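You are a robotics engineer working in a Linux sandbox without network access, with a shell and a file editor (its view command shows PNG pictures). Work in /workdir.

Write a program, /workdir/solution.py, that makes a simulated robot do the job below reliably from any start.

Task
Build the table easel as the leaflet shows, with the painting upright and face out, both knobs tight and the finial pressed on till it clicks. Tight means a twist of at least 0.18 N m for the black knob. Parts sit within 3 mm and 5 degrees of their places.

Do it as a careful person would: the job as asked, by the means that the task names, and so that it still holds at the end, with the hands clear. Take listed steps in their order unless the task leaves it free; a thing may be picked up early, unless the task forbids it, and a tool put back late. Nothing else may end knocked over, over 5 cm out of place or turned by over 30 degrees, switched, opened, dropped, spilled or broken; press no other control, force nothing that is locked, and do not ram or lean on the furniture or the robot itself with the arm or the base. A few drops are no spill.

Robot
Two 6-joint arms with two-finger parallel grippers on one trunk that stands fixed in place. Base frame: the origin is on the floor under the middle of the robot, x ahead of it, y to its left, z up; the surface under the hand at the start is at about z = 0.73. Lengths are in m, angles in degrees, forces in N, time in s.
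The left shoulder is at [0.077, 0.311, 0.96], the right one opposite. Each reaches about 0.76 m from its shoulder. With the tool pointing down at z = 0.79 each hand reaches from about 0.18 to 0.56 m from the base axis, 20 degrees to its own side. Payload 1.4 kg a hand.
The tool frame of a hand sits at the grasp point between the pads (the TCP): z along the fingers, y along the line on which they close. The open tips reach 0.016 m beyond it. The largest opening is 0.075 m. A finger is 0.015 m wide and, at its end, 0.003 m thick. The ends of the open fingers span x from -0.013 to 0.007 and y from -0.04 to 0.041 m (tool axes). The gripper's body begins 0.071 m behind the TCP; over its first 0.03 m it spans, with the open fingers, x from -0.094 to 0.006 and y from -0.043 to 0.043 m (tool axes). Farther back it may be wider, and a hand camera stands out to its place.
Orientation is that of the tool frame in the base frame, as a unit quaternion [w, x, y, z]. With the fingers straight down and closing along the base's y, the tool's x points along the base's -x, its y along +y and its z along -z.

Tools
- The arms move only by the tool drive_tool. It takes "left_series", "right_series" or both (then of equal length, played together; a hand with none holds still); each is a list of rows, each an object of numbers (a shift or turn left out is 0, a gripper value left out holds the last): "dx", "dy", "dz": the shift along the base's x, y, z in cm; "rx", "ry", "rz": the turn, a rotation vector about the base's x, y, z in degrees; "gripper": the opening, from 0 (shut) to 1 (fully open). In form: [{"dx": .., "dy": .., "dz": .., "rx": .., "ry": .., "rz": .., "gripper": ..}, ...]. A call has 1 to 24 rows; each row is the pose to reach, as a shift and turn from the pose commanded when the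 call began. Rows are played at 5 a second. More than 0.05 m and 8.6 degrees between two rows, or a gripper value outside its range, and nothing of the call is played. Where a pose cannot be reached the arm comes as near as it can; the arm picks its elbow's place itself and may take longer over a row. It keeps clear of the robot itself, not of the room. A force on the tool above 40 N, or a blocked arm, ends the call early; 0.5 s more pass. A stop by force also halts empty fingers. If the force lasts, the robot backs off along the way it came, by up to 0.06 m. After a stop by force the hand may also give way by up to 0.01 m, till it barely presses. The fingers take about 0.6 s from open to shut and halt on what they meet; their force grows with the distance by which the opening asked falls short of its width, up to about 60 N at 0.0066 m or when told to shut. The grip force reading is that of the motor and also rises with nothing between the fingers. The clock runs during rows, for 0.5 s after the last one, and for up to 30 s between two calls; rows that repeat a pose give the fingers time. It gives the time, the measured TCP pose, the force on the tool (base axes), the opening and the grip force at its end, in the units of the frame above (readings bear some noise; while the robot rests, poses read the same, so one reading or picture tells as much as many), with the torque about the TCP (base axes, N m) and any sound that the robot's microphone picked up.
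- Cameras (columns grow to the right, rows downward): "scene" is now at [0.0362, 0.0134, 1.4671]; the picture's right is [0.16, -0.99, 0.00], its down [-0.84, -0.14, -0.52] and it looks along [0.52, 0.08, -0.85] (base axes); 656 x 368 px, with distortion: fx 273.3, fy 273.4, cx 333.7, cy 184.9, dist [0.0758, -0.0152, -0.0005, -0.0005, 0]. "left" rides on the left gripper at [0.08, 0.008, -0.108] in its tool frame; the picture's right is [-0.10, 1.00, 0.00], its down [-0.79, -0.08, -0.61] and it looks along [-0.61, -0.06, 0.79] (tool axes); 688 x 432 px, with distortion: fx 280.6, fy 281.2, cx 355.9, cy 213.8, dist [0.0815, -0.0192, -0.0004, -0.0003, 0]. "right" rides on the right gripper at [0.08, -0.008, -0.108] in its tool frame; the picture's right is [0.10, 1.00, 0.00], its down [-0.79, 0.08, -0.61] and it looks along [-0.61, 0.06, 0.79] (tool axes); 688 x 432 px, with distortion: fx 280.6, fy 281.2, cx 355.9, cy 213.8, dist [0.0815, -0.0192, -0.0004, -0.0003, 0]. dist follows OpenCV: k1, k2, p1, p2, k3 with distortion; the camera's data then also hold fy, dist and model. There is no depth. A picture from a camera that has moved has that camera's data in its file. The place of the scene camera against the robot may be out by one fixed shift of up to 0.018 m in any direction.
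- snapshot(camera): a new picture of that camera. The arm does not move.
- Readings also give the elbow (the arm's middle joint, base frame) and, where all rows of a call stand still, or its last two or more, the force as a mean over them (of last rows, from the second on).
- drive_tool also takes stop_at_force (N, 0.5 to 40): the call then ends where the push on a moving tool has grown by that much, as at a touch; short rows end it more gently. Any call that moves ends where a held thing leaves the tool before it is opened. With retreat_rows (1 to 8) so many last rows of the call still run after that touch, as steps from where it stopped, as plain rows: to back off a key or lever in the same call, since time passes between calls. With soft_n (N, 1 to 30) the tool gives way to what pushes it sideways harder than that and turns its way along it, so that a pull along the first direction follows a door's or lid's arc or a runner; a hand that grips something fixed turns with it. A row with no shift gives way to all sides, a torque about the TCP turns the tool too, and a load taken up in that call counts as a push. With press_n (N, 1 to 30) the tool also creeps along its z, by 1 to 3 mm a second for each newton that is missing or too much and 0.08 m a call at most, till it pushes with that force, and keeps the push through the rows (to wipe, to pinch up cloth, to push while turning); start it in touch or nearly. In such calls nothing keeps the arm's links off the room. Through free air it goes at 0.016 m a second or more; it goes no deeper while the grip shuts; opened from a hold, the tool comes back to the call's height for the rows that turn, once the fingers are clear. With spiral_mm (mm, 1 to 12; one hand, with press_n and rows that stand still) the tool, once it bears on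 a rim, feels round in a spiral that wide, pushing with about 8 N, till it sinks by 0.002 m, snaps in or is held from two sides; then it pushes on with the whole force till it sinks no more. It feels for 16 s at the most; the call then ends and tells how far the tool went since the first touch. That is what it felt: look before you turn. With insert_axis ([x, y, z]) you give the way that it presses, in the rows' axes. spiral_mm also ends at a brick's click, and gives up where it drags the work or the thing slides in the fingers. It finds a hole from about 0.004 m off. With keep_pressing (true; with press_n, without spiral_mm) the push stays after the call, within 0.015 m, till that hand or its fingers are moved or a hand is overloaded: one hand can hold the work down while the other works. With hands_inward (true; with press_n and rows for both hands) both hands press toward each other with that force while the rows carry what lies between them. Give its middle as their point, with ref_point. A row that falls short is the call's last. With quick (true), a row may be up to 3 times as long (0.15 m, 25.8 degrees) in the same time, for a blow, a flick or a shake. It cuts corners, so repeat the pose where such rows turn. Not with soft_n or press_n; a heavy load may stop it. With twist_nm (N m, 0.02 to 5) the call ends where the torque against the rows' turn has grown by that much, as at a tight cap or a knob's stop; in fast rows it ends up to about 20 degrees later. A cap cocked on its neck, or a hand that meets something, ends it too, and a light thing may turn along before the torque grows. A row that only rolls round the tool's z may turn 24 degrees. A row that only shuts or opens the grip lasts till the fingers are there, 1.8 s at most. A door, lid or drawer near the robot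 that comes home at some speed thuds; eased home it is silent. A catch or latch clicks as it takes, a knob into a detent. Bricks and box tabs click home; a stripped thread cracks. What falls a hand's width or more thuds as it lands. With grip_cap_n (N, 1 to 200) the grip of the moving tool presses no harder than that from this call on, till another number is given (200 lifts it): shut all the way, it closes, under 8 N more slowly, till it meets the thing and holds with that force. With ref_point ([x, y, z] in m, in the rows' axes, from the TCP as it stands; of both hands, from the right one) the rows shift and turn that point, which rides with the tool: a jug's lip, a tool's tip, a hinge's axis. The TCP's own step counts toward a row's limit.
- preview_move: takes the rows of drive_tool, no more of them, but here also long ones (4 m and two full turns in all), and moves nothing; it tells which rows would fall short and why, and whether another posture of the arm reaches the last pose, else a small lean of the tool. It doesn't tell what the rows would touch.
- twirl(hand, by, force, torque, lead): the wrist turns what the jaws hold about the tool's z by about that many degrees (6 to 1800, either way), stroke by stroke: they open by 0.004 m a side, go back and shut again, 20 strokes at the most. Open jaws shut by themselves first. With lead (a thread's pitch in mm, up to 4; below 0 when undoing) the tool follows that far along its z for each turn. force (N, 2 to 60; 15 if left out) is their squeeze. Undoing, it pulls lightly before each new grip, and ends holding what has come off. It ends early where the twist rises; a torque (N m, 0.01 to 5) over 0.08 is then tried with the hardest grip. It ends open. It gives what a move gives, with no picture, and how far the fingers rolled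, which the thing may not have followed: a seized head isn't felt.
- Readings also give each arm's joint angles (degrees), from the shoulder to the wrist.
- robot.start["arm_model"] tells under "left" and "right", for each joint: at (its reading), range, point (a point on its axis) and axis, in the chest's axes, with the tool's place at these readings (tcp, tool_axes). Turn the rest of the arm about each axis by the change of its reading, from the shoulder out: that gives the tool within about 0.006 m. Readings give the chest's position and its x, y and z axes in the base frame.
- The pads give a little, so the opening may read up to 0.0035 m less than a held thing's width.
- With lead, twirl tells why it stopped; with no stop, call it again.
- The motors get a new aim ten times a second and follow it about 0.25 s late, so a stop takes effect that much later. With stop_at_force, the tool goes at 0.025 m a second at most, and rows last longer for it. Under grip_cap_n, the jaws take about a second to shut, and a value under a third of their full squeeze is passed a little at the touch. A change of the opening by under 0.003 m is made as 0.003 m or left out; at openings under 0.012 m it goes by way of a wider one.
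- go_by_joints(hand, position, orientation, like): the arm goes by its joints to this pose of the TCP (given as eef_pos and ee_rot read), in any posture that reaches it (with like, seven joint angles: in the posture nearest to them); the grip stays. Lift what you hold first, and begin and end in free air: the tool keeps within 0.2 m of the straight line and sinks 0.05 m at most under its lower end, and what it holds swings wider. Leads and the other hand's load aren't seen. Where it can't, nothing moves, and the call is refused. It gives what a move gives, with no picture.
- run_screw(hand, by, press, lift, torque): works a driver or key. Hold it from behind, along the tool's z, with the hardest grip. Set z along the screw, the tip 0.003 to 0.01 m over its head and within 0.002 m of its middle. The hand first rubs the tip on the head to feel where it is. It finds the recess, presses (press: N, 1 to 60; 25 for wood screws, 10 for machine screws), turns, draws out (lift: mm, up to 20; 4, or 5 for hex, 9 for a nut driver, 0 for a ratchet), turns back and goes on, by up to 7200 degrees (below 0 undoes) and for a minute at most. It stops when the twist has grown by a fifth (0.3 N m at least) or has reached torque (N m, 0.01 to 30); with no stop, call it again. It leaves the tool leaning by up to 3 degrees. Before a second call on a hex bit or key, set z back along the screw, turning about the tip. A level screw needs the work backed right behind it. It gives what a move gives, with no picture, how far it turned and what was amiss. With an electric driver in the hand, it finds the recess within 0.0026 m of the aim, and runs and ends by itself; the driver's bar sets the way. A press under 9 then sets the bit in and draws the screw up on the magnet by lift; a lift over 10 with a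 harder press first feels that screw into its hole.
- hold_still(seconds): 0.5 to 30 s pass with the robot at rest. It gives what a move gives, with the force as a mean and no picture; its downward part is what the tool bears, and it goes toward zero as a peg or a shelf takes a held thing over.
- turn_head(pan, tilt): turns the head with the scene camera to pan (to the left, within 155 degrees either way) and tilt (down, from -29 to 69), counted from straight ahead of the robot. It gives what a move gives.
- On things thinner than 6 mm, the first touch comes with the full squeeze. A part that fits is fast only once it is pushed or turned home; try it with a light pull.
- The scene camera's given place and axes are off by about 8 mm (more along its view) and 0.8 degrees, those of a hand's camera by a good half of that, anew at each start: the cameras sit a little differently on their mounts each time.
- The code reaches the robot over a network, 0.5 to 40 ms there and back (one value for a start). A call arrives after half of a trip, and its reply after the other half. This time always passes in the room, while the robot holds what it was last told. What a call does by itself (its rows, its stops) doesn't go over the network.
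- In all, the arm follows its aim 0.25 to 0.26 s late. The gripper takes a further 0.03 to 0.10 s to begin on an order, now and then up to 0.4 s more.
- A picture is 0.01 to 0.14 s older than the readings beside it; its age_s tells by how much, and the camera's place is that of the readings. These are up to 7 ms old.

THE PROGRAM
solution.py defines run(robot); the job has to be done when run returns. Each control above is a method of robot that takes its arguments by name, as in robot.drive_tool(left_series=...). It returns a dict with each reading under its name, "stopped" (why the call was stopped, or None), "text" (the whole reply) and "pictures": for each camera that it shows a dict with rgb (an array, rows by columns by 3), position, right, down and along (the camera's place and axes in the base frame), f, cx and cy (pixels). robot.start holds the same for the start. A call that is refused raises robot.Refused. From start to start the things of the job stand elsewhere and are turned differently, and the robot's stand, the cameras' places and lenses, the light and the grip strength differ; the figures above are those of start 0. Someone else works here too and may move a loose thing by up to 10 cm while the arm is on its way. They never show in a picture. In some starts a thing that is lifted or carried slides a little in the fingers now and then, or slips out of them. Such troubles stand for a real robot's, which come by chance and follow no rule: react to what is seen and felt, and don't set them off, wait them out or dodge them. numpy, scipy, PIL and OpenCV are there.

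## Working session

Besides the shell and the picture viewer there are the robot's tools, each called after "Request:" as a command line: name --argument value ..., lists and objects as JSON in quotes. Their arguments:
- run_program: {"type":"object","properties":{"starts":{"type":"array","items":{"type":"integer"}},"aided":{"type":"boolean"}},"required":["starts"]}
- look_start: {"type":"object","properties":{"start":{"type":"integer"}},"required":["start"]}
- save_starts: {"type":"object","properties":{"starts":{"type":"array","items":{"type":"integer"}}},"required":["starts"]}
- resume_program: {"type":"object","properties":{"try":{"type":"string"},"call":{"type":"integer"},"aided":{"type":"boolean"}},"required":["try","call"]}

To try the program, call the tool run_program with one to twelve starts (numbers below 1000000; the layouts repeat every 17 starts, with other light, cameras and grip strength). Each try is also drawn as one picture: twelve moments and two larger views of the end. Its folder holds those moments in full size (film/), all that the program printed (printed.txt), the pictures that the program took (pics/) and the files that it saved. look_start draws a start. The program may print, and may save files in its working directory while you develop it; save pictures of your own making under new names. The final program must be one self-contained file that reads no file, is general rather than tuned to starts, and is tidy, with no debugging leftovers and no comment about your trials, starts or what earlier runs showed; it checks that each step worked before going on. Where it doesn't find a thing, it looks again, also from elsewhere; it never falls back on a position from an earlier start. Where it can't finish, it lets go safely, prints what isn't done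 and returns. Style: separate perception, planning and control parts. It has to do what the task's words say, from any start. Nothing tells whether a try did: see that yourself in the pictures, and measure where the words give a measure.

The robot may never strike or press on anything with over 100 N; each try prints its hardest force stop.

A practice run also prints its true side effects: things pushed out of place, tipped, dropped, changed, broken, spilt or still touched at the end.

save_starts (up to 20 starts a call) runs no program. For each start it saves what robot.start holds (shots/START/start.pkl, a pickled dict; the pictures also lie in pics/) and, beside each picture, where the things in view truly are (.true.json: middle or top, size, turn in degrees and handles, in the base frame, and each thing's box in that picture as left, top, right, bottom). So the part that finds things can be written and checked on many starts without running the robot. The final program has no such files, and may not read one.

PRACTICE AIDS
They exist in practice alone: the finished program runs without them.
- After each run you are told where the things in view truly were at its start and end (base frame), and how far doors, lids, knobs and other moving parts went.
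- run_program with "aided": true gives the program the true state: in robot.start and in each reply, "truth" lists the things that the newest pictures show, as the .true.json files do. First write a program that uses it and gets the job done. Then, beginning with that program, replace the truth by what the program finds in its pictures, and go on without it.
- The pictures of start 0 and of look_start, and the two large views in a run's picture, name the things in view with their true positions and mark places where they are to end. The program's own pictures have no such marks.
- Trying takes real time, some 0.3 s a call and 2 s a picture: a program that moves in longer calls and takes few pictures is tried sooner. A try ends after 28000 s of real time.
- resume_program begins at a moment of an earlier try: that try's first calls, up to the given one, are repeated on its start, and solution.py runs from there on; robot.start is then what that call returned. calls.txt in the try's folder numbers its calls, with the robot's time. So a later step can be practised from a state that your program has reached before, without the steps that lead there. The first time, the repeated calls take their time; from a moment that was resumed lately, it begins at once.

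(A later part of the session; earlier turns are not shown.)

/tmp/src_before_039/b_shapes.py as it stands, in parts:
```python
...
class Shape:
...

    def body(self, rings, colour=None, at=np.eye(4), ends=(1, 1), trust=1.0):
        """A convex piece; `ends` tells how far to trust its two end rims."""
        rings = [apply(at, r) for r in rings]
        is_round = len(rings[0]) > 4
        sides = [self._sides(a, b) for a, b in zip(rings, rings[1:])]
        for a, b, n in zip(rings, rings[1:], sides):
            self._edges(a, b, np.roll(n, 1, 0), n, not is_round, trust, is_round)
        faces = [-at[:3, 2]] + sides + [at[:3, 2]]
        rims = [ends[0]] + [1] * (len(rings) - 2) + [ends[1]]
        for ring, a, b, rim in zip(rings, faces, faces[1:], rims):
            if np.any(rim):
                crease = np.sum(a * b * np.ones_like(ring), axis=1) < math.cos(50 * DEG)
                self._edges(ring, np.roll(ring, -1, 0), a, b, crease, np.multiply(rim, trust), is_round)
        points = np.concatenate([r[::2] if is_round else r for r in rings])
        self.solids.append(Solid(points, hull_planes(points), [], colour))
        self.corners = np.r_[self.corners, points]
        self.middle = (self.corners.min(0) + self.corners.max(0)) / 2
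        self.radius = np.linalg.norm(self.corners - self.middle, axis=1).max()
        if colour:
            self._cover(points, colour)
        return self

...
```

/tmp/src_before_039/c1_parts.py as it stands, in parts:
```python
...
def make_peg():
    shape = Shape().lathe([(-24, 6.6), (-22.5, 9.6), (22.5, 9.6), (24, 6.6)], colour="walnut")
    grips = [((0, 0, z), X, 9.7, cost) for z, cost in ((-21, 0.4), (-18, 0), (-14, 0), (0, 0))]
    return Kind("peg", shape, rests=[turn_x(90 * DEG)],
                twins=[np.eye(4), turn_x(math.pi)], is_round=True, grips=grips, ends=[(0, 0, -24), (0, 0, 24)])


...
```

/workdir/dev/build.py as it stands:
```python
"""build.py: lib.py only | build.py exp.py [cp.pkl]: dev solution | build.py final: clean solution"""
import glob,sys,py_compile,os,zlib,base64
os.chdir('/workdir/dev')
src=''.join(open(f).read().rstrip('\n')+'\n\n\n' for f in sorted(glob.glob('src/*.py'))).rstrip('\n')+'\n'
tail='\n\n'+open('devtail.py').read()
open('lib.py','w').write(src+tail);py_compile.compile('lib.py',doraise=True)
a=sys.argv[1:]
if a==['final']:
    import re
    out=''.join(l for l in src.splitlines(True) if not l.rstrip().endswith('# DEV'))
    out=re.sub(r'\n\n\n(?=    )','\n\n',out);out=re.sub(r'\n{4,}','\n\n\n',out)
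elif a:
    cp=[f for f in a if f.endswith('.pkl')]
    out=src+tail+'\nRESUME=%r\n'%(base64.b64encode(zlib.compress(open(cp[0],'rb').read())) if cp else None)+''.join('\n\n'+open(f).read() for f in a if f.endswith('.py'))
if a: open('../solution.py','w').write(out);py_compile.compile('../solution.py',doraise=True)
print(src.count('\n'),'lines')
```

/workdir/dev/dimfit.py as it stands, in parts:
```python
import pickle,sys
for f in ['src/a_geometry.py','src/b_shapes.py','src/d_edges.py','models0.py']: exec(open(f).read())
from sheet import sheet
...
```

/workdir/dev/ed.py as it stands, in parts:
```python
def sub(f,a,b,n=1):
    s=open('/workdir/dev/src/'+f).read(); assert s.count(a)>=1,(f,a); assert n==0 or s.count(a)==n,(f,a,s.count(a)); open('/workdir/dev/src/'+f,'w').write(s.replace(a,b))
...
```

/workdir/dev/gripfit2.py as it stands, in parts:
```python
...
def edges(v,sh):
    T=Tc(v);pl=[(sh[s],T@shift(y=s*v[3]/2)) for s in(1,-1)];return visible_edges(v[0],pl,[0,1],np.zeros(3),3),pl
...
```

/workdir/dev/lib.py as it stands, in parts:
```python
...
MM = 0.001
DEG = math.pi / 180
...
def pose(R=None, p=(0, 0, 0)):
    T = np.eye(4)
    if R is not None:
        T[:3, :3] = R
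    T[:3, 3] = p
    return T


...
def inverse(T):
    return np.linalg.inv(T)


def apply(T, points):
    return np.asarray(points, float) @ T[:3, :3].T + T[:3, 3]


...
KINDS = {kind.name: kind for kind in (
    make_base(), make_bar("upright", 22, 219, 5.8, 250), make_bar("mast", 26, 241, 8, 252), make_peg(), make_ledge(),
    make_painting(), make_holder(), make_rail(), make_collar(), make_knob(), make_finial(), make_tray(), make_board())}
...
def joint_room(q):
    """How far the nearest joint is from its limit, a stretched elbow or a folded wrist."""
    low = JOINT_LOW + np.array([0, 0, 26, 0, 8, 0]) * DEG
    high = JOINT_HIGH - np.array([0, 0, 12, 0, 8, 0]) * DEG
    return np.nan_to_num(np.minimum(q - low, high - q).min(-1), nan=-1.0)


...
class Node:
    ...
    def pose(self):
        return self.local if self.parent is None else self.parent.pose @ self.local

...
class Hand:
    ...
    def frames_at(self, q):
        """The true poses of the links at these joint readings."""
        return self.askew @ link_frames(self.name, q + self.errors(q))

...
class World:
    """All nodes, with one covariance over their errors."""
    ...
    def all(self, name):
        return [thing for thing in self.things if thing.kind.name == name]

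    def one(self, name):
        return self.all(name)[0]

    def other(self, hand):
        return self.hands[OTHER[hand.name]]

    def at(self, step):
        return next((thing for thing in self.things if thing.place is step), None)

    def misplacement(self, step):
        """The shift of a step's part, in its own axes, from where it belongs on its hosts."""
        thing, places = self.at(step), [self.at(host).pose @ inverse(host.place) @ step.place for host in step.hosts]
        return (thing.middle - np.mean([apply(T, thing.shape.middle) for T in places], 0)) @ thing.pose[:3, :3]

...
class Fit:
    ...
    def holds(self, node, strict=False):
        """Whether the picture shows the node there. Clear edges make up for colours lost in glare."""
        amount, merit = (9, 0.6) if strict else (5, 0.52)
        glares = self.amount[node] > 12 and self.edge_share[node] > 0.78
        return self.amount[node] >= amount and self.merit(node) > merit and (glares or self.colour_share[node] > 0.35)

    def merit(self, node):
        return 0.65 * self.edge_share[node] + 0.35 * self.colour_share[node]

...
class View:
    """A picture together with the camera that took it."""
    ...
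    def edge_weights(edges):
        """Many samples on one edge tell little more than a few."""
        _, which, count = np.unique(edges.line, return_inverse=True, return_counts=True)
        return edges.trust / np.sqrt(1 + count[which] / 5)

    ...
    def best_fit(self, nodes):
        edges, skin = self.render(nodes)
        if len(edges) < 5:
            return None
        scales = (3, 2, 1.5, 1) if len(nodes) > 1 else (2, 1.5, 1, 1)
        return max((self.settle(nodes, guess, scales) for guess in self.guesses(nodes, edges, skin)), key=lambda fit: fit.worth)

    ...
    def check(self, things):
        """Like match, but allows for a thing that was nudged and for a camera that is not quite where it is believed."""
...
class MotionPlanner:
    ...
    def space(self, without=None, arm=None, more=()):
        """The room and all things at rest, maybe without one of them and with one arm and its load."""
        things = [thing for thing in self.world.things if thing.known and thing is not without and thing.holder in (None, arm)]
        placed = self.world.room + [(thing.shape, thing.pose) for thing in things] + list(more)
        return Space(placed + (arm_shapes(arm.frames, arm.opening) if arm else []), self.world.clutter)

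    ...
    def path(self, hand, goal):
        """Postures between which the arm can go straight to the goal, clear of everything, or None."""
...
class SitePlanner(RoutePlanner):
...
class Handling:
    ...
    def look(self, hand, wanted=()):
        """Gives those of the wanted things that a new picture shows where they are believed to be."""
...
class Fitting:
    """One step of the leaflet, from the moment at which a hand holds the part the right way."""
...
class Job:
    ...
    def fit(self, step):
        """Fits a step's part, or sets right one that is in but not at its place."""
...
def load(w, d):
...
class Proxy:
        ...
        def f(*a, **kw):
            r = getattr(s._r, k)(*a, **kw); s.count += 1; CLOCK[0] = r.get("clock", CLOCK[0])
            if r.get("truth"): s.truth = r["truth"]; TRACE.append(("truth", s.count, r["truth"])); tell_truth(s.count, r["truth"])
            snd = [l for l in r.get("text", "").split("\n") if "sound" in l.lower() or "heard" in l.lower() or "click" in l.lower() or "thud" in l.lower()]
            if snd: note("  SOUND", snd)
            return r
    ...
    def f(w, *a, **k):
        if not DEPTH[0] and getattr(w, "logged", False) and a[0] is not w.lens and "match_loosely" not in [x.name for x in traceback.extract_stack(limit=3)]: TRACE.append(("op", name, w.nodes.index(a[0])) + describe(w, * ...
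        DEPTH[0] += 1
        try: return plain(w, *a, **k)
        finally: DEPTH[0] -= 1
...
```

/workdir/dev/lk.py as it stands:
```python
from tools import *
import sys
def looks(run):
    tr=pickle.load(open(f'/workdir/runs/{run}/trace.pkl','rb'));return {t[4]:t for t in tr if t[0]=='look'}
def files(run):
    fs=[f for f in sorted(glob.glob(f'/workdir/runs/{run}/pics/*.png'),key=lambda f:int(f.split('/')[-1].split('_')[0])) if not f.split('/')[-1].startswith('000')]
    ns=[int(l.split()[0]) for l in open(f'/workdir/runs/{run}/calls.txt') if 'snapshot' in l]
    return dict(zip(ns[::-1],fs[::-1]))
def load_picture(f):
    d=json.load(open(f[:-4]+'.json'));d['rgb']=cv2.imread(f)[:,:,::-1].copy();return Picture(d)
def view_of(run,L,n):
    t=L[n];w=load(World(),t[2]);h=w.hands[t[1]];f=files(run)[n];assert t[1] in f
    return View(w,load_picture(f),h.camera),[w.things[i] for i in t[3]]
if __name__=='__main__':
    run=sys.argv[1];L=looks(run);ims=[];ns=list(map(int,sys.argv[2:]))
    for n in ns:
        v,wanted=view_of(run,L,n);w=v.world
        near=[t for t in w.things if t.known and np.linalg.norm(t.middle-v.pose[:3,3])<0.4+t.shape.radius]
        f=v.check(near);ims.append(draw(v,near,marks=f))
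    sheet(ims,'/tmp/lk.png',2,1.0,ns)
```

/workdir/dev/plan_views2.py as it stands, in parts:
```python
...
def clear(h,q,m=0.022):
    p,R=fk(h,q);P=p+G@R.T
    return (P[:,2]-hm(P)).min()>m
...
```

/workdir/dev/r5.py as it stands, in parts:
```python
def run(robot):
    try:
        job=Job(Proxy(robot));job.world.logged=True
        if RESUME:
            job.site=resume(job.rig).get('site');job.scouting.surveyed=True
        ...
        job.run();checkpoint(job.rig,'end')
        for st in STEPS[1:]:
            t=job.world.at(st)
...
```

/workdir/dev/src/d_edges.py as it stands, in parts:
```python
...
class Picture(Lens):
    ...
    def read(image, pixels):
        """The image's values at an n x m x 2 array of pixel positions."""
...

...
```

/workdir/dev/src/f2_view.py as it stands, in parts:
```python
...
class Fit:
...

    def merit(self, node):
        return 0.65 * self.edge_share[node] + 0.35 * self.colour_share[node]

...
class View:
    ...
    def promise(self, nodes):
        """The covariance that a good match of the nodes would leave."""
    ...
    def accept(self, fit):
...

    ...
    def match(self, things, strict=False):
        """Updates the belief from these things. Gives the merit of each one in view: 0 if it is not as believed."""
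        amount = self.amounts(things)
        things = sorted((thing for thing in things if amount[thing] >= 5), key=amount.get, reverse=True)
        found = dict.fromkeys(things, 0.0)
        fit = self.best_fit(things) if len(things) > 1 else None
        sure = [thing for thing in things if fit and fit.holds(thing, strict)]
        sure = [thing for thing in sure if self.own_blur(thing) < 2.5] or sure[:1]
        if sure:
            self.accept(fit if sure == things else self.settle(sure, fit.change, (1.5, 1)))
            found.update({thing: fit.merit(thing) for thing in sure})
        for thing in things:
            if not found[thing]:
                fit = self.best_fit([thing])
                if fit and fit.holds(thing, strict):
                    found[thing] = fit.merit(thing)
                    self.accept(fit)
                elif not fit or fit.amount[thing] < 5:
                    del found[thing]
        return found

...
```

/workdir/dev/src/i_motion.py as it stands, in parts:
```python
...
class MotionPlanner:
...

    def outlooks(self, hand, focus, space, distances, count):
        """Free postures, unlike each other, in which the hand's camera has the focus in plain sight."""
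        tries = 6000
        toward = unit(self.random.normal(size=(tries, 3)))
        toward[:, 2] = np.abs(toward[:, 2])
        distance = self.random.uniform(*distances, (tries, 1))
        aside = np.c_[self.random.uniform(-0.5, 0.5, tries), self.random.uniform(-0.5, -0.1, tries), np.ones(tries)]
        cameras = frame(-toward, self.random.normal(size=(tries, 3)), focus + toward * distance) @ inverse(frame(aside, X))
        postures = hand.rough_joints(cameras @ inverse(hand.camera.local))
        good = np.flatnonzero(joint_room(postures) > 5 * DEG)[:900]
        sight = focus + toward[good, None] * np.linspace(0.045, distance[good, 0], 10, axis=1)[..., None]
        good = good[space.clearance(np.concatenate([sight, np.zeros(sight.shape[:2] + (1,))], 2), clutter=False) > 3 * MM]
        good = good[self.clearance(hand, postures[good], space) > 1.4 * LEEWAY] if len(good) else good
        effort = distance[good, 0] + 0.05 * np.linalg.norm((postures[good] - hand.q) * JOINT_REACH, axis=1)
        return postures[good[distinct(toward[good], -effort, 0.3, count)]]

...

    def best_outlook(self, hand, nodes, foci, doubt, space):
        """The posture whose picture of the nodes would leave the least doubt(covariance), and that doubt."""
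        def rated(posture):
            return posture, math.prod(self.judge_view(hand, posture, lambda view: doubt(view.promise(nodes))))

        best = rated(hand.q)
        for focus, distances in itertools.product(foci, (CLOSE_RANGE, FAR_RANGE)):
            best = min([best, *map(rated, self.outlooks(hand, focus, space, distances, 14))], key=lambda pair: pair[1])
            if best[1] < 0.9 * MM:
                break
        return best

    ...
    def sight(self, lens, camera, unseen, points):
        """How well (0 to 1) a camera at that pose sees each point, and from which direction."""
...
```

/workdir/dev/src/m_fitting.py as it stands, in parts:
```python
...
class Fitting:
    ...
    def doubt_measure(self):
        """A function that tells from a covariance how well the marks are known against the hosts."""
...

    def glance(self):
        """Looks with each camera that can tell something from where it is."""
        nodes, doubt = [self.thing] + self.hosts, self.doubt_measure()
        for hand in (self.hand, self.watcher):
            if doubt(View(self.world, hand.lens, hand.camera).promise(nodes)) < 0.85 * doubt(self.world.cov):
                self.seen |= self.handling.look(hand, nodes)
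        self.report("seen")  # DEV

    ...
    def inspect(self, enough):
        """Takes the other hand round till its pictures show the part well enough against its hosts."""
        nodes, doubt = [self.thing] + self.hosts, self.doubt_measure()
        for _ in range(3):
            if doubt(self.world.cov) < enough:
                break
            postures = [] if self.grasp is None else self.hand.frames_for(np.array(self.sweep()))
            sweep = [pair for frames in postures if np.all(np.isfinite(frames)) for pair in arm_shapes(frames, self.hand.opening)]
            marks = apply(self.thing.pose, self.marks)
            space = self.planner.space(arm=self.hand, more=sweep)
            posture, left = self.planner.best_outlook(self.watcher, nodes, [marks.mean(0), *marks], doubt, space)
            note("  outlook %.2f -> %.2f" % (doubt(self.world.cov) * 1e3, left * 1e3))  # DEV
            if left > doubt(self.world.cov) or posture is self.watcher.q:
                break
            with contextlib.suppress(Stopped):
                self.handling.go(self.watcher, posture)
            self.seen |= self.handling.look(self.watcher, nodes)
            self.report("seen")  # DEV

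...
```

```bash
cd /workdir/dev; cat > pd8.py <<'E'
from lk import *
S=KINDS['peg'].shape;sharp0=S.sharp.copy()
ring=lambda z:(np.abs(np.abs(S.start[:,2])-z*MM)<1e-6)&(np.abs(np.abs(S.end[:,2])-z*MM)<1e-6)
W0=World();R=collections.defaultdict(list)
for run in sys.argv[1:]:
    L=looks(run);F=files(run)
    for n,t in L.items():
        pegs=[i for i in t[3] if W0.things[i].kind.name=='peg']
        if not pegs: continue
        w=load(World(),t[2]);peg=w.things[pegs[0]];h=w.hands[t[1]]
        if w.one('ledge').place: continue
        v=View(w,load_picture(F[n]),h.camera);near=[x for x in w.things if x.known and np.linalg.norm(x.middle-v.pose[:3,3])<0.4+x.shape.radius]
        v.check([x for x in near if x is not peg]);r=[]
        for sharp in (sharp0,sharp0|ring(24)):
            S.sharp=sharp;f=v.best_fit([peg])
            if f and len(f.edges):
                m=np.abs(f.edges.local[:,2])>22.4*MM
                r+=[f.merit(peg),f.holds(peg),f.edges.support[m].sum()/(View.edge_weights(f.edges)[m].sum()+2)>0.12]
        S.sharp=sharp0
        if len(r)==6: R['own' if peg.holder is h else 'other' if peg.holder else 'placed' if peg.place else 'loose'].append(r)
for k,r in R.items(): print(k,len(r),np.mean(r,0))
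E
export OMP_NUM_THREADS=1 OPENBLAS_NUM_THREADS=1; time (python pd8.py 038_start84 038_start85 039_start95 > /tmp/a.txt & python pd8.py 038_start86 038_start87 035_start83; wait); cat /tmp/a.txt
```

```text
loose 12 [0.83 1.   1.   0.82 1.   1.  ]
own 25 [0.74 0.48 0.96 0.66 0.52 0.72]
other 46 [0.81 0.98 0.61 0.79 0.98 0.57]
placed 32 [0.81 0.97 0.78 0.79 0.97 0.88]
loose 12 [0.8  1.   0.75 0.79 1.   0.75]
own 8 [0.54 0.   0.88 0.47 0.   0.88]
other 55 [0.73 0.84 0.71 0.72 0.84 0.56]
placed 33 [0.82 0.97 0.85 0.78 0.97 0.82]
real	1m3.078s
user	1m54.013s
sys	0m6.003s
```

```bash
cd /workdir/dev; grep -n "^class Samples" -A16 src/d_edges.py; grep -n "outlooks(\|best_outlook(" src/*.py | cut -c1-150; cat > e1.py <<'E'
from ed import *
sub('b_shapes.py','''ends=(1, 1), trust=1.0):
        """A convex piece; `ends` tells how far to trust its two end rims."""''','''ends=(1, 1), trust=1.0, crisp_ends=False):
        """A convex piece; `ends` tells how far to trust its two end rims, and crisp ones show even if they are blunt."""''')
sub('b_shapes.py','''< math.cos(50 * DEG)
''','''< math.cos(50 * DEG)
                crease |= crisp_ends and (ring is rings[0] or ring is rings[-1])
''')
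sub('c1_parts.py','(24, 6.6)], colour="walnut")','(24, 6.6)], colour="walnut", crisp_ends=True)')
sub('f2_view.py','''    def merit(self, node):
''','''    def is_exact(self, thing):
        """A peg in its hole looks much like the walnut behind it, so its depth only counts where an end is clear."""
        if not (thing.place and thing.kind.name == "peg"):
            return True
        at_end = (self.edges.owner == list(self.amount).index(thing)) & (np.abs(self.edges.local[:, 2]) > 22.4 * MM)
        return self.edges.support[at_end].sum() > 0.12 * (View.edge_weights(self.edges)[at_end].sum() + 2)

    def merit(self, node):
''')
sub('f2_view.py','if fit and fit.holds(thing, strict)]','if fit and fit.holds(thing, strict) and fit.is_exact(thing)]')
sub('f2_view.py','''                    found[thing] = fit.merit(thing)
                    self.accept(fit)
''','''                    found[thing] = fit.merit(thing)
                    if fit.is_exact(thing):
                        self.accept(fit)
''')
sub('i_motion.py','''space, distances, count):
        """Free postures, unlike each other, in which the hand's camera has the focus in plain sight."""''','''space, distances, count, shunned=()):
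        """Free postures, unlike each other, in which the hand's camera has the focus in plain sight and is at no shunned place."""''')
sub('i_motion.py','''        good = np.flatnonzero(joint_room(postures) > 5 * DEG)[:900]
''','''        is_new = np.all(np.linalg.norm(cameras[:, None, :3, 3] - np.reshape(shunned, (-1, 3)), axis=2) > 0.07, axis=1)
        good = np.flatnonzero((joint_room(postures) > 5 * DEG) & is_new)[:900]
''')
sub('i_motion.py','def best_outlook(self, hand, nodes, foci, doubt, space):','def best_outlook(self, hand, nodes, foci, doubt, space, shunned):')
sub('i_motion.py','''        best = rated(hand.q)
''','''        is_shunned = any(np.linalg.norm(hand.camera.pose[:3, 3] - place) < 0.01 for place in shunned)
        best = (hand.q, math.inf) if is_shunned else rated(hand.q)
''')
sub('i_motion.py','''            best = min([best, *map(rated, self.outlooks(hand, focus, space, distances, 14))], key=lambda pair: pair[1])
''','''            best = min([best, *map(rated, self.outlooks(hand, focus, space, distances, 14, shunned))], key=lambda pair: pair[1])
''')
sub('m_fitting.py','''    def glance(self):
        """Looks with each camera that can tell something from where it is."""
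        nodes, doubt = [self.thing] + self.hosts, self.doubt_measure()
        for hand in (self.hand, self.watcher):
            if doubt(View(self.world, hand.lens, hand.camera).promise(nodes)) < 0.85 * doubt(self.world.cov):
                self.seen |= self.handling.look(hand, nodes)
''','''    def doubt_share(self, hand):
        """The share of the doubt that a good picture would leave, taken from where a hand is."""
        doubt = self.doubt_measure()
        return doubt(View(self.world, hand.lens, hand.camera).promise([self.thing] + self.hosts)) / doubt(self.world.cov)

    def glance(self):
        """Looks with each camera that can tell something from where it is."""
        for hand in (self.hand, self.watcher):
            if self.doubt_share(hand) < 0.85:
                self.seen |= self.handling.look(hand, [self.thing] + self.hosts)
''')
sub('m_fitting.py','''        """Takes the other hand round till its pictures show the part well enough against its hosts."""
        nodes, doubt = [self.thing] + self.hosts, self.doubt_measure()
        for _ in range(3):
            if doubt(self.world.cov) < enough:
                break
''','''        """Takes the other hand round till its pictures show the part well enough against its hosts.

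        A place whose picture has told much less than it promised is not tried again.
        """
        nodes, doubt, shunned = [self.thing] + self.hosts, self.doubt_measure(), []
        for _ in range(3):
            if doubt(self.world.cov) < enough:
                break
            if self.doubt_share(self.watcher) < 0.55:
                shunned.append(self.watcher.camera.pose[:3, 3])
''')
sub('m_fitting.py','doubt, space)\n','doubt, space, shunned)\n')
E
python e1.py; python build.py; cat > /tmp/ol.py <<'E'
import glob,re,numpy as np,collections
c=collections.Counter()
for f in glob.glob('/workdir/runs/03[89]*/log.txt'):
    L=open(f).read().split('\n');step=None
    for a,b in zip(L,L[1:]):
        if 'STEP' in a: step=a.split()[-1]
        m=re.search(r'outlook ([\d.]+) -> ([\d.]+)',a)
        if m:
            d,l=map(float,m.groups());moved=' look ' in b and b.split()[0]!=a.split()[0]
            c[step,'moved' if moved else 'stay, share<.55' if l<0.55*d else 'stay']+=1
for k in sorted(c): print(k,c[k])
E
python /tmp/ol.py | tr '\n' ';'
```

```text
134:class Samples:
135-    """Points on the edges or the skin of some shapes, as parallel arrays."""
136-
137-    def __init__(self, **columns):
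138-        self.__dict__.update(columns)
139-
140-    def __len__(self):
141-        return len(self.owner)
142-
143-    def pick(self, which):
144-        return Samples(**{k: v[which] for k, v in self.__dict__.items()})
145-
146-
147-def outline(picture, shape, T, spacing):
148-    """Points along those edges of a shape (at T in the camera's axes) that face the camera."""
149-    eye = inverse(T)[:3, 3]
150-    view = unit(eye - (shape.start + shape.end) / 2)
src/i_motion.py:150:    def outlooks(self, hand, focus, space, distances, count):
src/i_motion.py:174:    def best_outlook(self, hand, nodes, foci, doubt, space):
src/i_motion.py:181:            best = min([best, *map(rated, self.outlooks(hand, focus, space, distances, 14))], key=lambda pair: pair[1])
src/i_motion.py:191:            for posture in self.outlooks(hand, focus, self.space(arm=self.world.other(hand)), CLOSE_RANGE, 8):
src/i_motion.py:223:                    for posture in self.outlooks(hand, focus, space, FAR_RANGE, 30)]
src/m_fitting.py:91:            posture, left = self.planner.best_outlook(self.watcher, nodes, [marks.mean(0), *marks], doubt, space)
4099 lines
('collar', 'moved') 47;('collar', 'stay') 10;('finial', 'moved') 23;('finial', 'stay') 8;('holder', 'moved') 7;('knob', 'moved') 69;('knob', 'stay') 31;('ledge', 'moved') 6;('mast', 'moved') 13;('painting', 'moved') 14;('painting', 'stay') 3;('painting', 'stay, share<.55') 1;('peg', 'moved') 162;('peg', 'stay') 154;('peg', 'stay, share<.55') 33;('rail', 'moved') 6;('upright', 'moved') 13;
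```

```bash
cd /workdir/dev; cat > /tmp/sm.py <<'E'
import sys;sys.path.insert(0,'/workdir/dev')
from lk import *
run='039_start95';L=looks(run)
for n in (1029,1033,1058,1063):
    v,wanted=view_of(run,L,n);w=v.world;peg=wanted[0]
    f=v.check([t for t in w.things if t.known and np.linalg.norm(t.middle-v.pose[:3,3])<0.4+t.shape.radius])
    print(n,f.get(peg),w.misplacement(peg.place)*1e3,np.sqrt(w.doubt(peg,w.at(peg.place.hosts[0]))[2,2])*1e3)
    class H: world=w;rig=None;planner=SitePlanner(w)
    hand=w.hands[L[n][1]];F=Fitting(H,peg.place,peg,w.other(hand));d=F.doubt_measure();print(F.doubt_share(hand),d(w.cov))
    marks=apply(peg.pose,F.marks)
    q,left=H.planner.best_outlook(hand,[peg]+F.hosts,[marks.mean(0),*marks],d,H.planner.space(arm=F.hand),[hand.camera.pose[:3,3]])
    print(left,apply(inverse(peg.pose),hand.camera.pose[:3,3]),apply(inverse(peg.pose),(hand.frames_at(q)[6]@hand.camera.local)[:3,3]))
E
python /tmp/sm.py; python build.py r5.py
```

```text
1029 0.6922720092794379 [-0.1   0.28  1.63] 3.5107405503785722
0.3422055111390093 0.0019287944176045108
0.0008483819676190008 [ 0.01 -0.18  0.13] [ 0.1  -0.16  0.09]
1033 0.6861901708348161 [-0.22  0.44  1.84] 0.8932745226260708
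0.9207518269371608 0.0008294292691366016
0.0007474296294234281 [ 0.11  0.01 -0.16] [-0.04  0.01 -0.21]
1058 0.7182108464985388 [ 0.36 -0.03  1.52] 0.3673279030223254
0.944834826269709 0.000647017116662949
0.0005106224696914911 [ 0.01 -0.15  0.09] [ 0.12 -0.03  0.12]
1063 0.7454082557102829 [ 0.37 -0.1   1.53] 0.4049877341835586
0.9600918634226681 0.0006211069526822438
0.0004293207466737359 [ 0.1  -0.09  0.11] [-0.05 -0.18  0.16]
4099 lines
```

Request:
run_program --starts '[88,89,90,91]' --aided true

```text
start 88: the program ran to its end; ended at 2086 s after 1022 calls; force stops 0; side effects: none; picture: runs/040_start88/film.png
truly, at the start (base frame, m): easel base middle [0.412, 0.157, 0.756], turned 179.0 degrees; easel upright middle [0.549, 0.309, 0.752], turned -85.0 degrees; stop peg middle [0.443, 0.003, 0.749], turned -94.0 degrees; brass collar middle [0.496, -0.089, 0.74], turned 161.0 degrees; easel upright middle [0.545, 0.363, 0.752], turned -85.0 degrees; stop peg middle [0.439, -0.047, 0.749], turned -94.0 degrees; brass collar middle [0.515, -0.157, 0.74], turned -119.0 degrees; easel mast middle [0.541, 0.419, 0.752], turned -85.0 degrees; easel ledge middle [0.608, 0.645, 0.74], turned 0.0 degrees; top rail middle [0.563, 0.525, 0.751], turned 159.0 degrees; landscape painting middle [0.53, -0.202, 0.791], turned 176.0 degrees; canvas holder middle [0.637, -0.039, 0.746], turned 86.0 degrees; black knob middle [0.588, 0.02, 0.744], turned -49.0 degrees; black knob middle [0.602, -0.116, 0.744], turned -71.0 degrees; walnut finial middle [0.427, -0.243, 0.743], turned -26.0 degrees; red team shirt middle [0.516, -0.389, 0.765], its own corners (two of the hem, then the upper outer ends) [[0.436, -0.383, 0.732], [0.515, -0.363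, 0.731], [0.534, -0.487, 0.731], [0.456, -0.316, 0.733]], the middle of its top edge [0.609, -0.441, 0.732], 18% lying open
truly, at the end (base frame, m): easel base middle [0.363, 0.15, 0.756], turned -169.0 degrees; easel upright middle [0.433, 0.138, 0.869], turned 11.0 degrees; brass collar middle [0.307, 0.092, 0.979], turned -124.0 degrees; easel upright middle [0.303, 0.112, 0.869], turned -169.0 degrees; brass collar middle [0.437, 0.117, 0.979], turned -39.0 degrees; easel mast middle [0.368, 0.125, 0.87], turned -169.0 degrees; easel ledge middle [0.365, 0.143, 0.815], turned -169.0 degrees; top rail middle [0.371, 0.106, 0.968], turned -169.0 degrees; landscape painting middle [0.367, 0.141, 0.874], turned -169.0 degrees; canvas holder middle [0.369, 0.121, 0.931], turned -169.0 degrees; black knob middle [0.437, 0.116, 0.992], turned -6.0 degrees; black knob middle [0.308, 0.09, 0.992], turned 37.0 degrees; walnut finial middle [0.373, 0.101, 1.001], turned 96.0 degrees; red team shirt middle [0.516, -0.389, 0.765], its own corners (two of the hem, then the upper outer ends) [[0.436, -0.383, 0.732], [0.515, -0.363, 0.731], [0.534, -0.487, 0.731], [0.456, -0.316, 0.733]], the middle of its top edge [0.609, -0.441, 0.732], 18% lying open; ribbed parts board middle [0.538, 0.438, 0.737], turned -86.0 degrees; shipping label middle [0.383, 0.761, 0.805], turned -90.0 degrees
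ledge: the ledge seems to be out of reach
The easel is built.

start 89: the program ran to its end; ended at 2001 s after 954 calls; force stops 0; side effects: none; picture: runs/040_start89/film.png
truly, at the start (base frame, m): easel base middle [0.475, -0.034, 0.756], turned -74.0 degrees; easel upright middle [0.516, 0.144, 0.752], turned -95.0 degrees; stop peg middle [0.433, -0.209, 0.749], turned -90.0 degrees; brass collar middle [0.378, -0.316, 0.737], turned 0.0 degrees; easel upright middle [0.52, 0.198, 0.752], turned -95.0 degrees; stop peg middle [0.433, -0.259, 0.749], turned -90.0 degrees; brass collar middle [0.549, -0.368, 0.74], turned 132.0 degrees; easel mast middle [0.526, 0.254, 0.752], turned -95.0 degrees; easel ledge middle [0.494, 0.398, 0.754], turned -8.0 degrees; top rail middle [0.525, 0.317, 0.751], turned -5.0 degrees; landscape painting middle [0.533, -0.409, 0.791], turned 180.0 degrees; canvas holder middle [0.63, -0.239, 0.746], turned 90.0 degrees; black knob middle [0.588, -0.324, 0.744], turned -165.0 degrees; black knob middle [0.374, -0.23, 0.741], turned 128.0 degrees; walnut finial middle [0.574, -0.227, 0.747], turned -167.0 degrees; shipping label middle [0.383, 0.561, 0.805], turned -90.0 degrees
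truly, at the end (base frame, m): easel base middle [0.395, -0.025, 0.756], turned -179.0 degrees; easel upright middle [0.461, -0.049, 0.869], turned -179.0 degrees; stop peg middle [0.461, -0.036, 0.799], turned -172.0 degrees; easel upright middle [0.33, -0.05, 0.869], turned -179.0 degrees; stop peg middle [0.329, -0.038, 0.798], turned 166.0 degrees; easel mast middle [0.395, -0.05, 0.87], turned -179.0 degrees; easel ledge middle [0.395, -0.031, 0.815], turned -179.0 degrees; top rail middle [0.395, -0.068, 0.968], turned 1.0 degrees; landscape painting middle [0.395, -0.034, 0.874], turned -179.0 degrees; canvas holder middle [0.395, -0.053, 0.931], turned -179.0 degrees; black knob middle [0.461, -0.071, 0.992], turned -87.0 degrees; black knob middle [0.33, -0.073, 0.992], turned -117.0 degrees; walnut finial middle [0.396, -0.074, 1.001], turned -123.0 degrees; shipping label middle [0.383, 0.561, 0.805], turned -90.0 degrees; label feeder middle [0.409, 0.561, 0.767], turned -90.0 degrees; red team shirt middle [0.516, -0.589, 0.765], its own corners (two of the hem, then the upper outer ends) [[0.436, -0.583, 0.732], [0.515, -0.563, 0.731], [0.534, -0.687, 0.731], [0.456, -0.516, 0.733]], the middle of its top edge [0.608, -0.641, 0.732], 18% lying open
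The easel is built.

start 90: the program ran to its end; ended at 1890 s after 946 calls; force stops 0; side effects: none; picture: runs/040_start90/film.png
truly, at the start (base frame, m): easel base middle [0.504, 0.07, 0.756], turned -80.0 degrees; easel upright middle [0.538, 0.233, 0.752], turned -90.0 degrees; stop peg middle [0.418, -0.125, 0.749], turned -86.0 degrees; brass collar middle [0.507, -0.149, 0.74], turned 88.0 degrees; easel upright middle [0.538, 0.287, 0.752], turned -90.0 degrees; stop peg middle [0.421, -0.175, 0.749], turned -86.0 degrees; brass collar middle [0.375, -0.22, 0.739], turned 72.0 degrees; easel mast middle [0.539, 0.343, 0.752], turned -90.0 degrees; easel ledge middle [0.515, 0.529, 0.751], turned -157.0 degrees; top rail middle [0.544, 0.421, 0.751], turned 178.0 degrees; landscape painting middle [0.53, -0.318, 0.791], turned -176.0 degrees; canvas holder middle [0.616, -0.142, 0.746], turned 94.0 degrees; black knob middle [0.529, -0.233, 0.744], turned -28.0 degrees; black knob middle [0.402, -0.357, 0.744], turned 174.0 degrees; walnut finial middle [0.593, -0.281, 0.747], turned -126.0 degrees; shipping label middle [0.383, 0.661, 0.805], turned -90.0 degrees
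truly, at the end (base frame, m): easel base middle [0.392, 0.082, 0.756], turned 174.0 degrees; easel upright middle [0.455, 0.051, 0.869], turned 174.0 degrees; stop peg middle [0.457, 0.064, 0.799], turned 170.0 degrees; brass collar middle [0.453, 0.03, 0.979], turned 134.0 degrees; easel upright middle [0.324, 0.063, 0.869], turned 174.0 degrees; easel mast middle [0.39, 0.057, 0.87], turned 174.0 degrees; easel ledge middle [0.392, 0.075, 0.815], turned 174.0 degrees; top rail middle [0.388, 0.038, 0.968], turned 175.0 degrees; landscape painting middle [0.389, 0.073, 0.874], turned 174.0 degrees; canvas holder middle [0.389, 0.053, 0.931], turned 174.0 degrees; black knob middle [0.453, 0.028, 0.992], turned 49.0 degrees; black knob middle [0.323, 0.041, 0.992], turned 9.0 degrees; walnut finial middle [0.387, 0.032, 1.001], turned -157.0 degrees; shipping label middle [0.383, 0.661, 0.805], turned -90.0 degrees; red team shirt middle [0.516, -0.489, 0.765], its own corners (two of the hem, then the upper outer ends) [[0.436, -0.483, 0.732], [0.515, -0.463, 0.731], [0.534, -0.587, 0.731], [0.456, -0.416, 0.733]], the middle of its top edge [0.608, -0.541, 0.732], 18% lying open; label feeder middle [0.409, 0.661, 0.767], turned -90.0 degrees
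ledge: the right arm did not get where it was sent
The easel is built.

start 91: the program ran to its end; ended at 2018 s after 1006 calls; force stops 0; side effects: none; picture: runs/040_start91/film.png
truly, at the start (base frame, m): easel base middle [0.554, 0.102, 0.756], turned 2.0 degrees; easel upright middle [0.449, 0.248, 0.752], turned -91.0 degrees; stop peg middle [0.483, -0.109, 0.749], turned -90.0 degrees; brass collar middle [0.426, -0.156, 0.734], turned 117.0 degrees; easel upright middle [0.449, 0.302, 0.752], turned -91.0 degrees; stop peg middle [0.483, -0.159, 0.749], turned -90.0 degrees; brass collar middle [0.468, -0.269, 0.74], turned 82.0 degrees; easel mast middle [0.451, 0.358, 0.752], turned -91.0 degrees; easel ledge middle [0.447, 0.496, 0.754], turned -1.0 degrees; top rail middle [0.446, 0.421, 0.751], turned -1.0 degrees; landscape painting middle [0.583, -0.309, 0.791], turned 180.0 degrees; canvas holder middle [0.68, -0.139, 0.746], turned 90.0 degrees; black knob middle [0.466, -0.34, 0.744], turned 161.0 degrees; black knob middle [0.629, -0.22, 0.744], turned 46.0 degrees; walnut finial middle [0.502, -0.207, 0.747], turned 116.0 degrees; fittings board middle [0.583, -0.209, 0.745], turned -90.0 degrees
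truly, at the end (base frame, m): easel base middle [0.399, 0.059, 0.756], turned 179.0 degrees; easel upright middle [0.333, 0.035, 0.869], turned 179.0 degrees; stop peg middle [0.465, 0.045, 0.798], turned -175.0 degrees; easel upright middle [0.465, 0.034, 0.869], turned 179.0 degrees; easel mast middle [0.399, 0.034, 0.87], turned 179.0 degrees; easel ledge middle [0.399, 0.052, 0.815], turned 179.0 degrees; top rail middle [0.399, 0.015, 0.968], turned -1.0 degrees; landscape painting middle [0.4, 0.05, 0.874], turned 179.0 degrees; canvas holder middle [0.399, 0.03, 0.931], turned 180.0 degrees; black knob middle [0.464, 0.011, 0.992], turned -143.0 degrees; black knob middle [0.334, 0.013, 0.992], turned 171.0 degrees; walnut finial middle [0.399, 0.009, 1.001], turned -84.0 degrees; ribbed parts board middle [0.445, 0.376, 0.737], turned -91.0 degrees; shipping label middle [0.433, 0.661, 0.805], turned -90.0 degrees; red team shirt middle [0.566, -0.489, 0.765], its own corners (two of the hem, then the upper outer ends) [[0.486, -0.483, 0.732], [0.565, -0.463, 0.731], [0.584, -0.587, 0.731], [0.506, -0.416, 0.733]], the middle of its top edge [0.658, -0.541, 0.732], 18% lying open; label feeder middle [0.459, 0.661, 0.767], turned -90.0 degrees
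ledge: the right hand has met something
The easel is built.
```

```bash
cd /workdir/runs; for s in 88 89 90 91; do echo == $s; f=040_start$s/log.txt; grep "TRUE\|LOOK AT\|nudged\|FINAL.*\(peg\|paint\)\|SETBACK" $f | awk '/TRUE/{t=$0;next} {if(t!=""&&/LOOK AT|FINAL/){sub(/.*\] -?[0-9.]+ /,"",t);print "      true",t;t=""};print}' | sed "s/'peg', //g; s/'painting',/P/; s/, advance.*-> / adv /; s/, pushed.*//" | cut -c1-90; done
```

```text
== 88
      true  149.2   TRUE #49 [0.362, 0.151] -168.0
 238.2 LOOK AT mast True False [0.24 0.26 0.07]
      true ([-65, 0, 22]) ([66, -1, 23])
 528.4 LOOK AT left peg True False [ 0.36  0.02 -0.55]
 537.0 LOOK AT right peg True False [ 0.08  0.04 -0.32]
 546.2 SETBACK the ledge seems to be out of reach
      true (P [1, -15, 96]) ([-66, 1, 22])
1004.0 LOOK AT left peg True False [ 0.15 -1.12 -0.82]
      true (P [1, -15, 96]) ([-66, 1, 22]) ([66, 3, 23])
1017.0 LOOK AT right peg True False [0.28 0.03 1.9 ]
      true (P [1, -15, 96]) ([66, 3, 23])
1026.1 LOOK AT right peg True False [ 0.32 -0.45  1.45]
      true (P [-1, -15, 96]) ([-66, 2, 22]) ([66, 9, 23])
1460.8 LOOK AT left peg True True [ 0.3  -0.64  1.02]
1477.2 LOOK AT right peg True False [ 0.01 -0.53  7.52]
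1496.0 LOOK AT right peg True False [ 0.18 -0.73  7.86]
1513.7   nudged: rest 8.6 -> 4.5 adv 0.1
1516.2   nudged: rest 4.5 -> 1.6 adv 0.1
1518.3   nudged: rest 1.6 -> -0.3 adv 0.1
      true (P [-1, -15, 96]) ([-66, 2, 22]) ([66, 4, 22])
1871.9 LOOK AT left peg True False [ 0.18 -0.28  1.3 ]
1886.8 LOOK AT right peg True False [ 0.54 -0.43  2.33]
      true (P [-1, -15, 96]) ([-66, 2, 22]) ([66, 4, 22])
1895.9 LOOK AT right peg True False [ 0.25 -0.06  1.69]
      true (P [-1, -15, 96]) ([-66, 2, 21]) ([66, 4, 22])
1994.0 LOOK AT left peg True False [0.16 0.34 1.86]
      true (P [-1, -15, 96]) ([-66, 2, 21])
2010.6 LOOK AT left peg True False [0.26 0.31 1.57]
      true (P [-1, -15, 96]) ([-66, 2, 21]) ([66, 4, 22])
2019.9 LOOK AT right peg True False [0.42 0.1  2.26]
      true (P [-1, -15, 96]) ([66, 4, 22])
2032.9 LOOK AT right peg True False [0.5  0.15 2.66]
2045.3   nudged: rest 3.1 -> 2.7 adv 0.2
2047.4   nudged: rest 2.7 -> 1.4 adv 0.3
2049.4   nudged: rest 1.4 -> 1.4 adv 0.2
2051.4   nudged: rest 1.4 -> 0.0 adv -0.1
      true (P [-2, -15, 96])
2064.8 LOOK AT painting True False [-1.71  0.43 -0.22]
      true (P [-2, -15, 96]) ([-66, 2, 21]) ([66, 1, 22])
2075.7 LOOK AT painting True False [-1.5   0.3  -0.48]
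2085.7 FINAL left peg [0.3 0.0 1.5|0.1 -1.0 -0.0] [0.37 0.1  1.59]
2085.7 FINAL right peg [0.3 0.0 0.1|0.1 0.7 -0.1] [ 0.47  0.01 -0.05]
2085.7 FINAL painting [-2.1 -0.4 -1.2|-0.4 0.4 -0.4] [-1.5   0.3  -0.48]
== 89
      true ([-66, 0, 22]) ([66, -8, 23])
 517.0 LOOK AT right peg True False [ 0.34  0.52 -6.71]
 534.5   nudged: rest 6.1 -> 1.5 adv -0.4
 541.5   nudged: rest 1.5 -> -0.1 adv -0.3
      true ([-66, 0, 22]) ([66, 0, 22])
 553.1 LOOK AT left peg True False [ 0.17  0.42 -0.82]
 567.4 LOOK AT right peg True False [ 0.15  0.4  -0.42]
      true (P [-1, -15, 96]) ([-66, 1, 22])
 998.9 LOOK AT left peg True False [ 0.23 -0.36 -0.8 ]
      true (P [-1, -15, 96]) ([-66, 1, 22]) ([66, 0, 22])
1008.5 LOOK AT right peg True False [ 0.38  0.22 -0.59]
      true (P [0, -15, 96]) ([-66, 1, 22]) ([66, 1, 22])
1362.5 LOOK AT left peg True True [-0.21  0.    0.9 ]
1379.9 LOOK AT right peg True False [-0.11  0.3   0.27]
      true (P [0, -15, 96]) ([-66, 2, 21]) ([66, 1, 22])
1746.3 LOOK AT left peg True False [-0.13  0.36  1.66]
      true (P [0, -15, 96]) ([-66, 2, 21]) ([66, 1, 22])
1772.3 LOOK AT right peg True True [0.08 0.67 1.21]
      true (P [0, -16, 95]) ([-66, 2, 21])
1923.5 LOOK AT left peg True False [0.07 0.26 1.92]
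1931.3 LOOK AT left peg True False [-0.01  0.36  1.78]
1943.6   nudged: rest 2.4 -> 2.3 adv -0.3
1955.7   nudged: rest 2.3 -> 2.1 adv -0.4
1962.1   nudged: rest 2.1 -> 0.8 adv -0.0
      true (P [0, -15, 96]) ([-66, 1, 22]) ([65, 1, 21])
1981.4 LOOK AT right peg True False [-0.37  0.54  1.61]
1991.3 LOOK AT painting True False [ 0.5   0.55 -0.59]
2001.0 FINAL left peg [-0.2 0.1 0.5|0.5 -0.1 0.2] [0.11 0.03 0.4 ]
2001.0 FINAL right peg [-0.6 0.2 1.5|0.4 0.9 0.1] [-0.37  0.55  1.6 ]
2001.0 FINAL painting [0.3 0.8 -1.1|0.4 -0.2 0.3] [ 0.5   0.55 -0.59]
== 90
      true ([-66, 1, 22]) ([67, 0, 22])
 444.8 LOOK AT left peg True False [-0.11  0.69  0.29]
 455.8 LOOK AT right peg True False [-0.11  0.16 -1.22]
 508.5 SETBACK the right arm did not get where it was sent
      true (P [3, -15, 96])
 639.3 LOOK AT painting True False [ 1.58  2.67 -0.22]
      true (P [2, -15, 96]) ([-66, 1, 22]) ([66, 0, 22])
 893.1 LOOK AT left peg True False [-0.08  0.94  4.88]
      true (P [2, -15, 96]) ([-66, 1, 22]) ([66, 0, 22])
 919.8 LOOK AT left peg True True [0.29 0.39 1.02]
 930.0 LOOK AT right peg True False [-0.07  0.29 -0.59]
      true (P [2, -15, 96]) ([-66, 2, 21]) ([66, 1, 22])
1274.1 LOOK AT left peg True False [0.66 0.26 1.61]
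      true (P [2, -15, 96]) ([66, 1, 22])
1290.5 LOOK AT right peg True False [-0.3   0.23  0.15]
      true (P [1, -15, 96]) ([-66, 2, 21]) ([66, 2, 22])
1709.5 LOOK AT left peg True False [ 0.25 -0.1   2.81]
      true (P [1, -15, 96]) ([-66, 2, 21])
1729.2 LOOK AT left peg True False [ 0.2  -0.03  2.34]
1745.5   nudged: rest 3.1 -> 3.0 adv -0.0
1747.7   nudged: rest 3.0 -> 2.3 adv 0.8
1750.4   nudged: rest 2.3 -> 2.4 adv 1.3
1752.9   nudged: rest 2.4 -> 2.3 adv 1.6
1759.3   nudged: rest 2.3 -> 2.2 adv 2.5
1761.9   nudged: rest 2.2 -> 0.7 adv 2.5
      true (P [2, -15, 96]) ([-67, 1, 22]) ([66, 2, 22])
1779.7 LOOK AT right peg True False [ 0.17 -0.01  0.07]
      true (P [2, -15, 96]) ([-67, 0, 22])
1859.2 LOOK AT left peg True False [-0.13  0.29  0.4 ]
      true (P [2, -15, 96]) ([-67, 0, 22]) ([66, 3, 23])
1869.0 LOOK AT right peg True False [0.2  0.11 0.91]
      true (P [2, -15, 96]) ([66, 3, 23])
1881.9 LOOK AT painting True False [ 1.55  1.72 -0.57]
1890.1 FINAL left peg [-0.0 -0.1 0.3|1.1 -0.6 0.1] [-0.1   0.28  0.32]
1890.1 FINAL right peg [-0.2 -0.3 1.3|-0.0 0.5 0.0] [0.19 0.12 0.94]
1890.1 FINAL painting [1.3 0.7 -1.1|0.2 0.3 -0.2] [ 1.55  1.72 -0.57]
== 91
      true ([-66, 0, 22]) ([66, 1, 23])
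 513.3 LOOK AT left peg True False [-0.01  0.35 -0.49]
 524.7 LOOK AT right peg True False [-0.14  0.17  0.52]
 585.1 SETBACK the right hand has met something
      true (P [-1, -15, 96]) ([-66, 1, 22]) ([66, 1, 22])
 984.2 LOOK AT left peg True False [ 0.05 -0.15  0.9 ]
1000.3 LOOK AT right peg True False [-0.14 -0.1   0.12]
      true (P [-2, -15, 96]) ([-67, 6, 22])
1455.2 LOOK AT left peg True False [-0.32 -0.32  6.32]
1464.0 LOOK AT left peg True False [-0.23 -0.19  6.4 ]
1478.1   nudged: rest 7.0 -> 4.0 adv 0.2
1480.4   nudged: rest 4.0 -> 2.5 adv -0.1
1482.8   nudged: rest 2.5 -> -1.0 adv -0.4
      true (P [-1, -15, 96]) ([-66, -1, 22]) ([66, 2, 22])
1501.2 LOOK AT right peg True False [-0.15  0.16  1.25]
      true (P [-1, -15, 96]) ([-66, 1, 22])
1859.5 LOOK AT left peg True False [0.11 0.08 0.74]
      true (P [-1, -15, 96]) ([-66, 1, 22]) ([66, 3, 22])
1867.3 LOOK AT right peg True False [ 0.28 -0.34  2.2 ]
      true (P [-1, -15, 96]) ([-66, 1, 22]) ([66, 3, 22])
1879.0 LOOK AT right peg True False [ 0.21 -0.14  2.07]
1891.2   nudged: rest 2.7 -> 1.3 adv -0.1
1893.2   nudged: rest 1.3 -> 1.3 adv -0.1
1895.2   nudged: rest 1.3 -> 0.3 adv 0.0
      true (P [-1, -15, 96]) ([-66, 2, 21])
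1988.3 LOOK AT left peg True False [0.14 0.07 1.41]
      true (P [-1, -15, 96]) ([-66, 2, 21]) ([66, 2, 22])
1996.2 LOOK AT right peg True False [0.12 0.11 0.56]
      true (P [-1, -15, 96]) ([-66, 2, 21])
2005.7 LOOK AT painting True False [-0.29  1.98 -0.62]
2017.6 FINAL left peg [0.3 -0.1 1.6|-0.1 -0.0 0.1] [0.22 0.06 1.47]
2017.6 FINAL right peg [-0.2 -0.0 0.6|0.1 0.8 0.1] [0.12 0.11 0.55]
2017.6 FINAL painting [-0.2 0.6 -1.4|-0.1 -0.1 0.2] [-0.29  1.98 -0.62]
```

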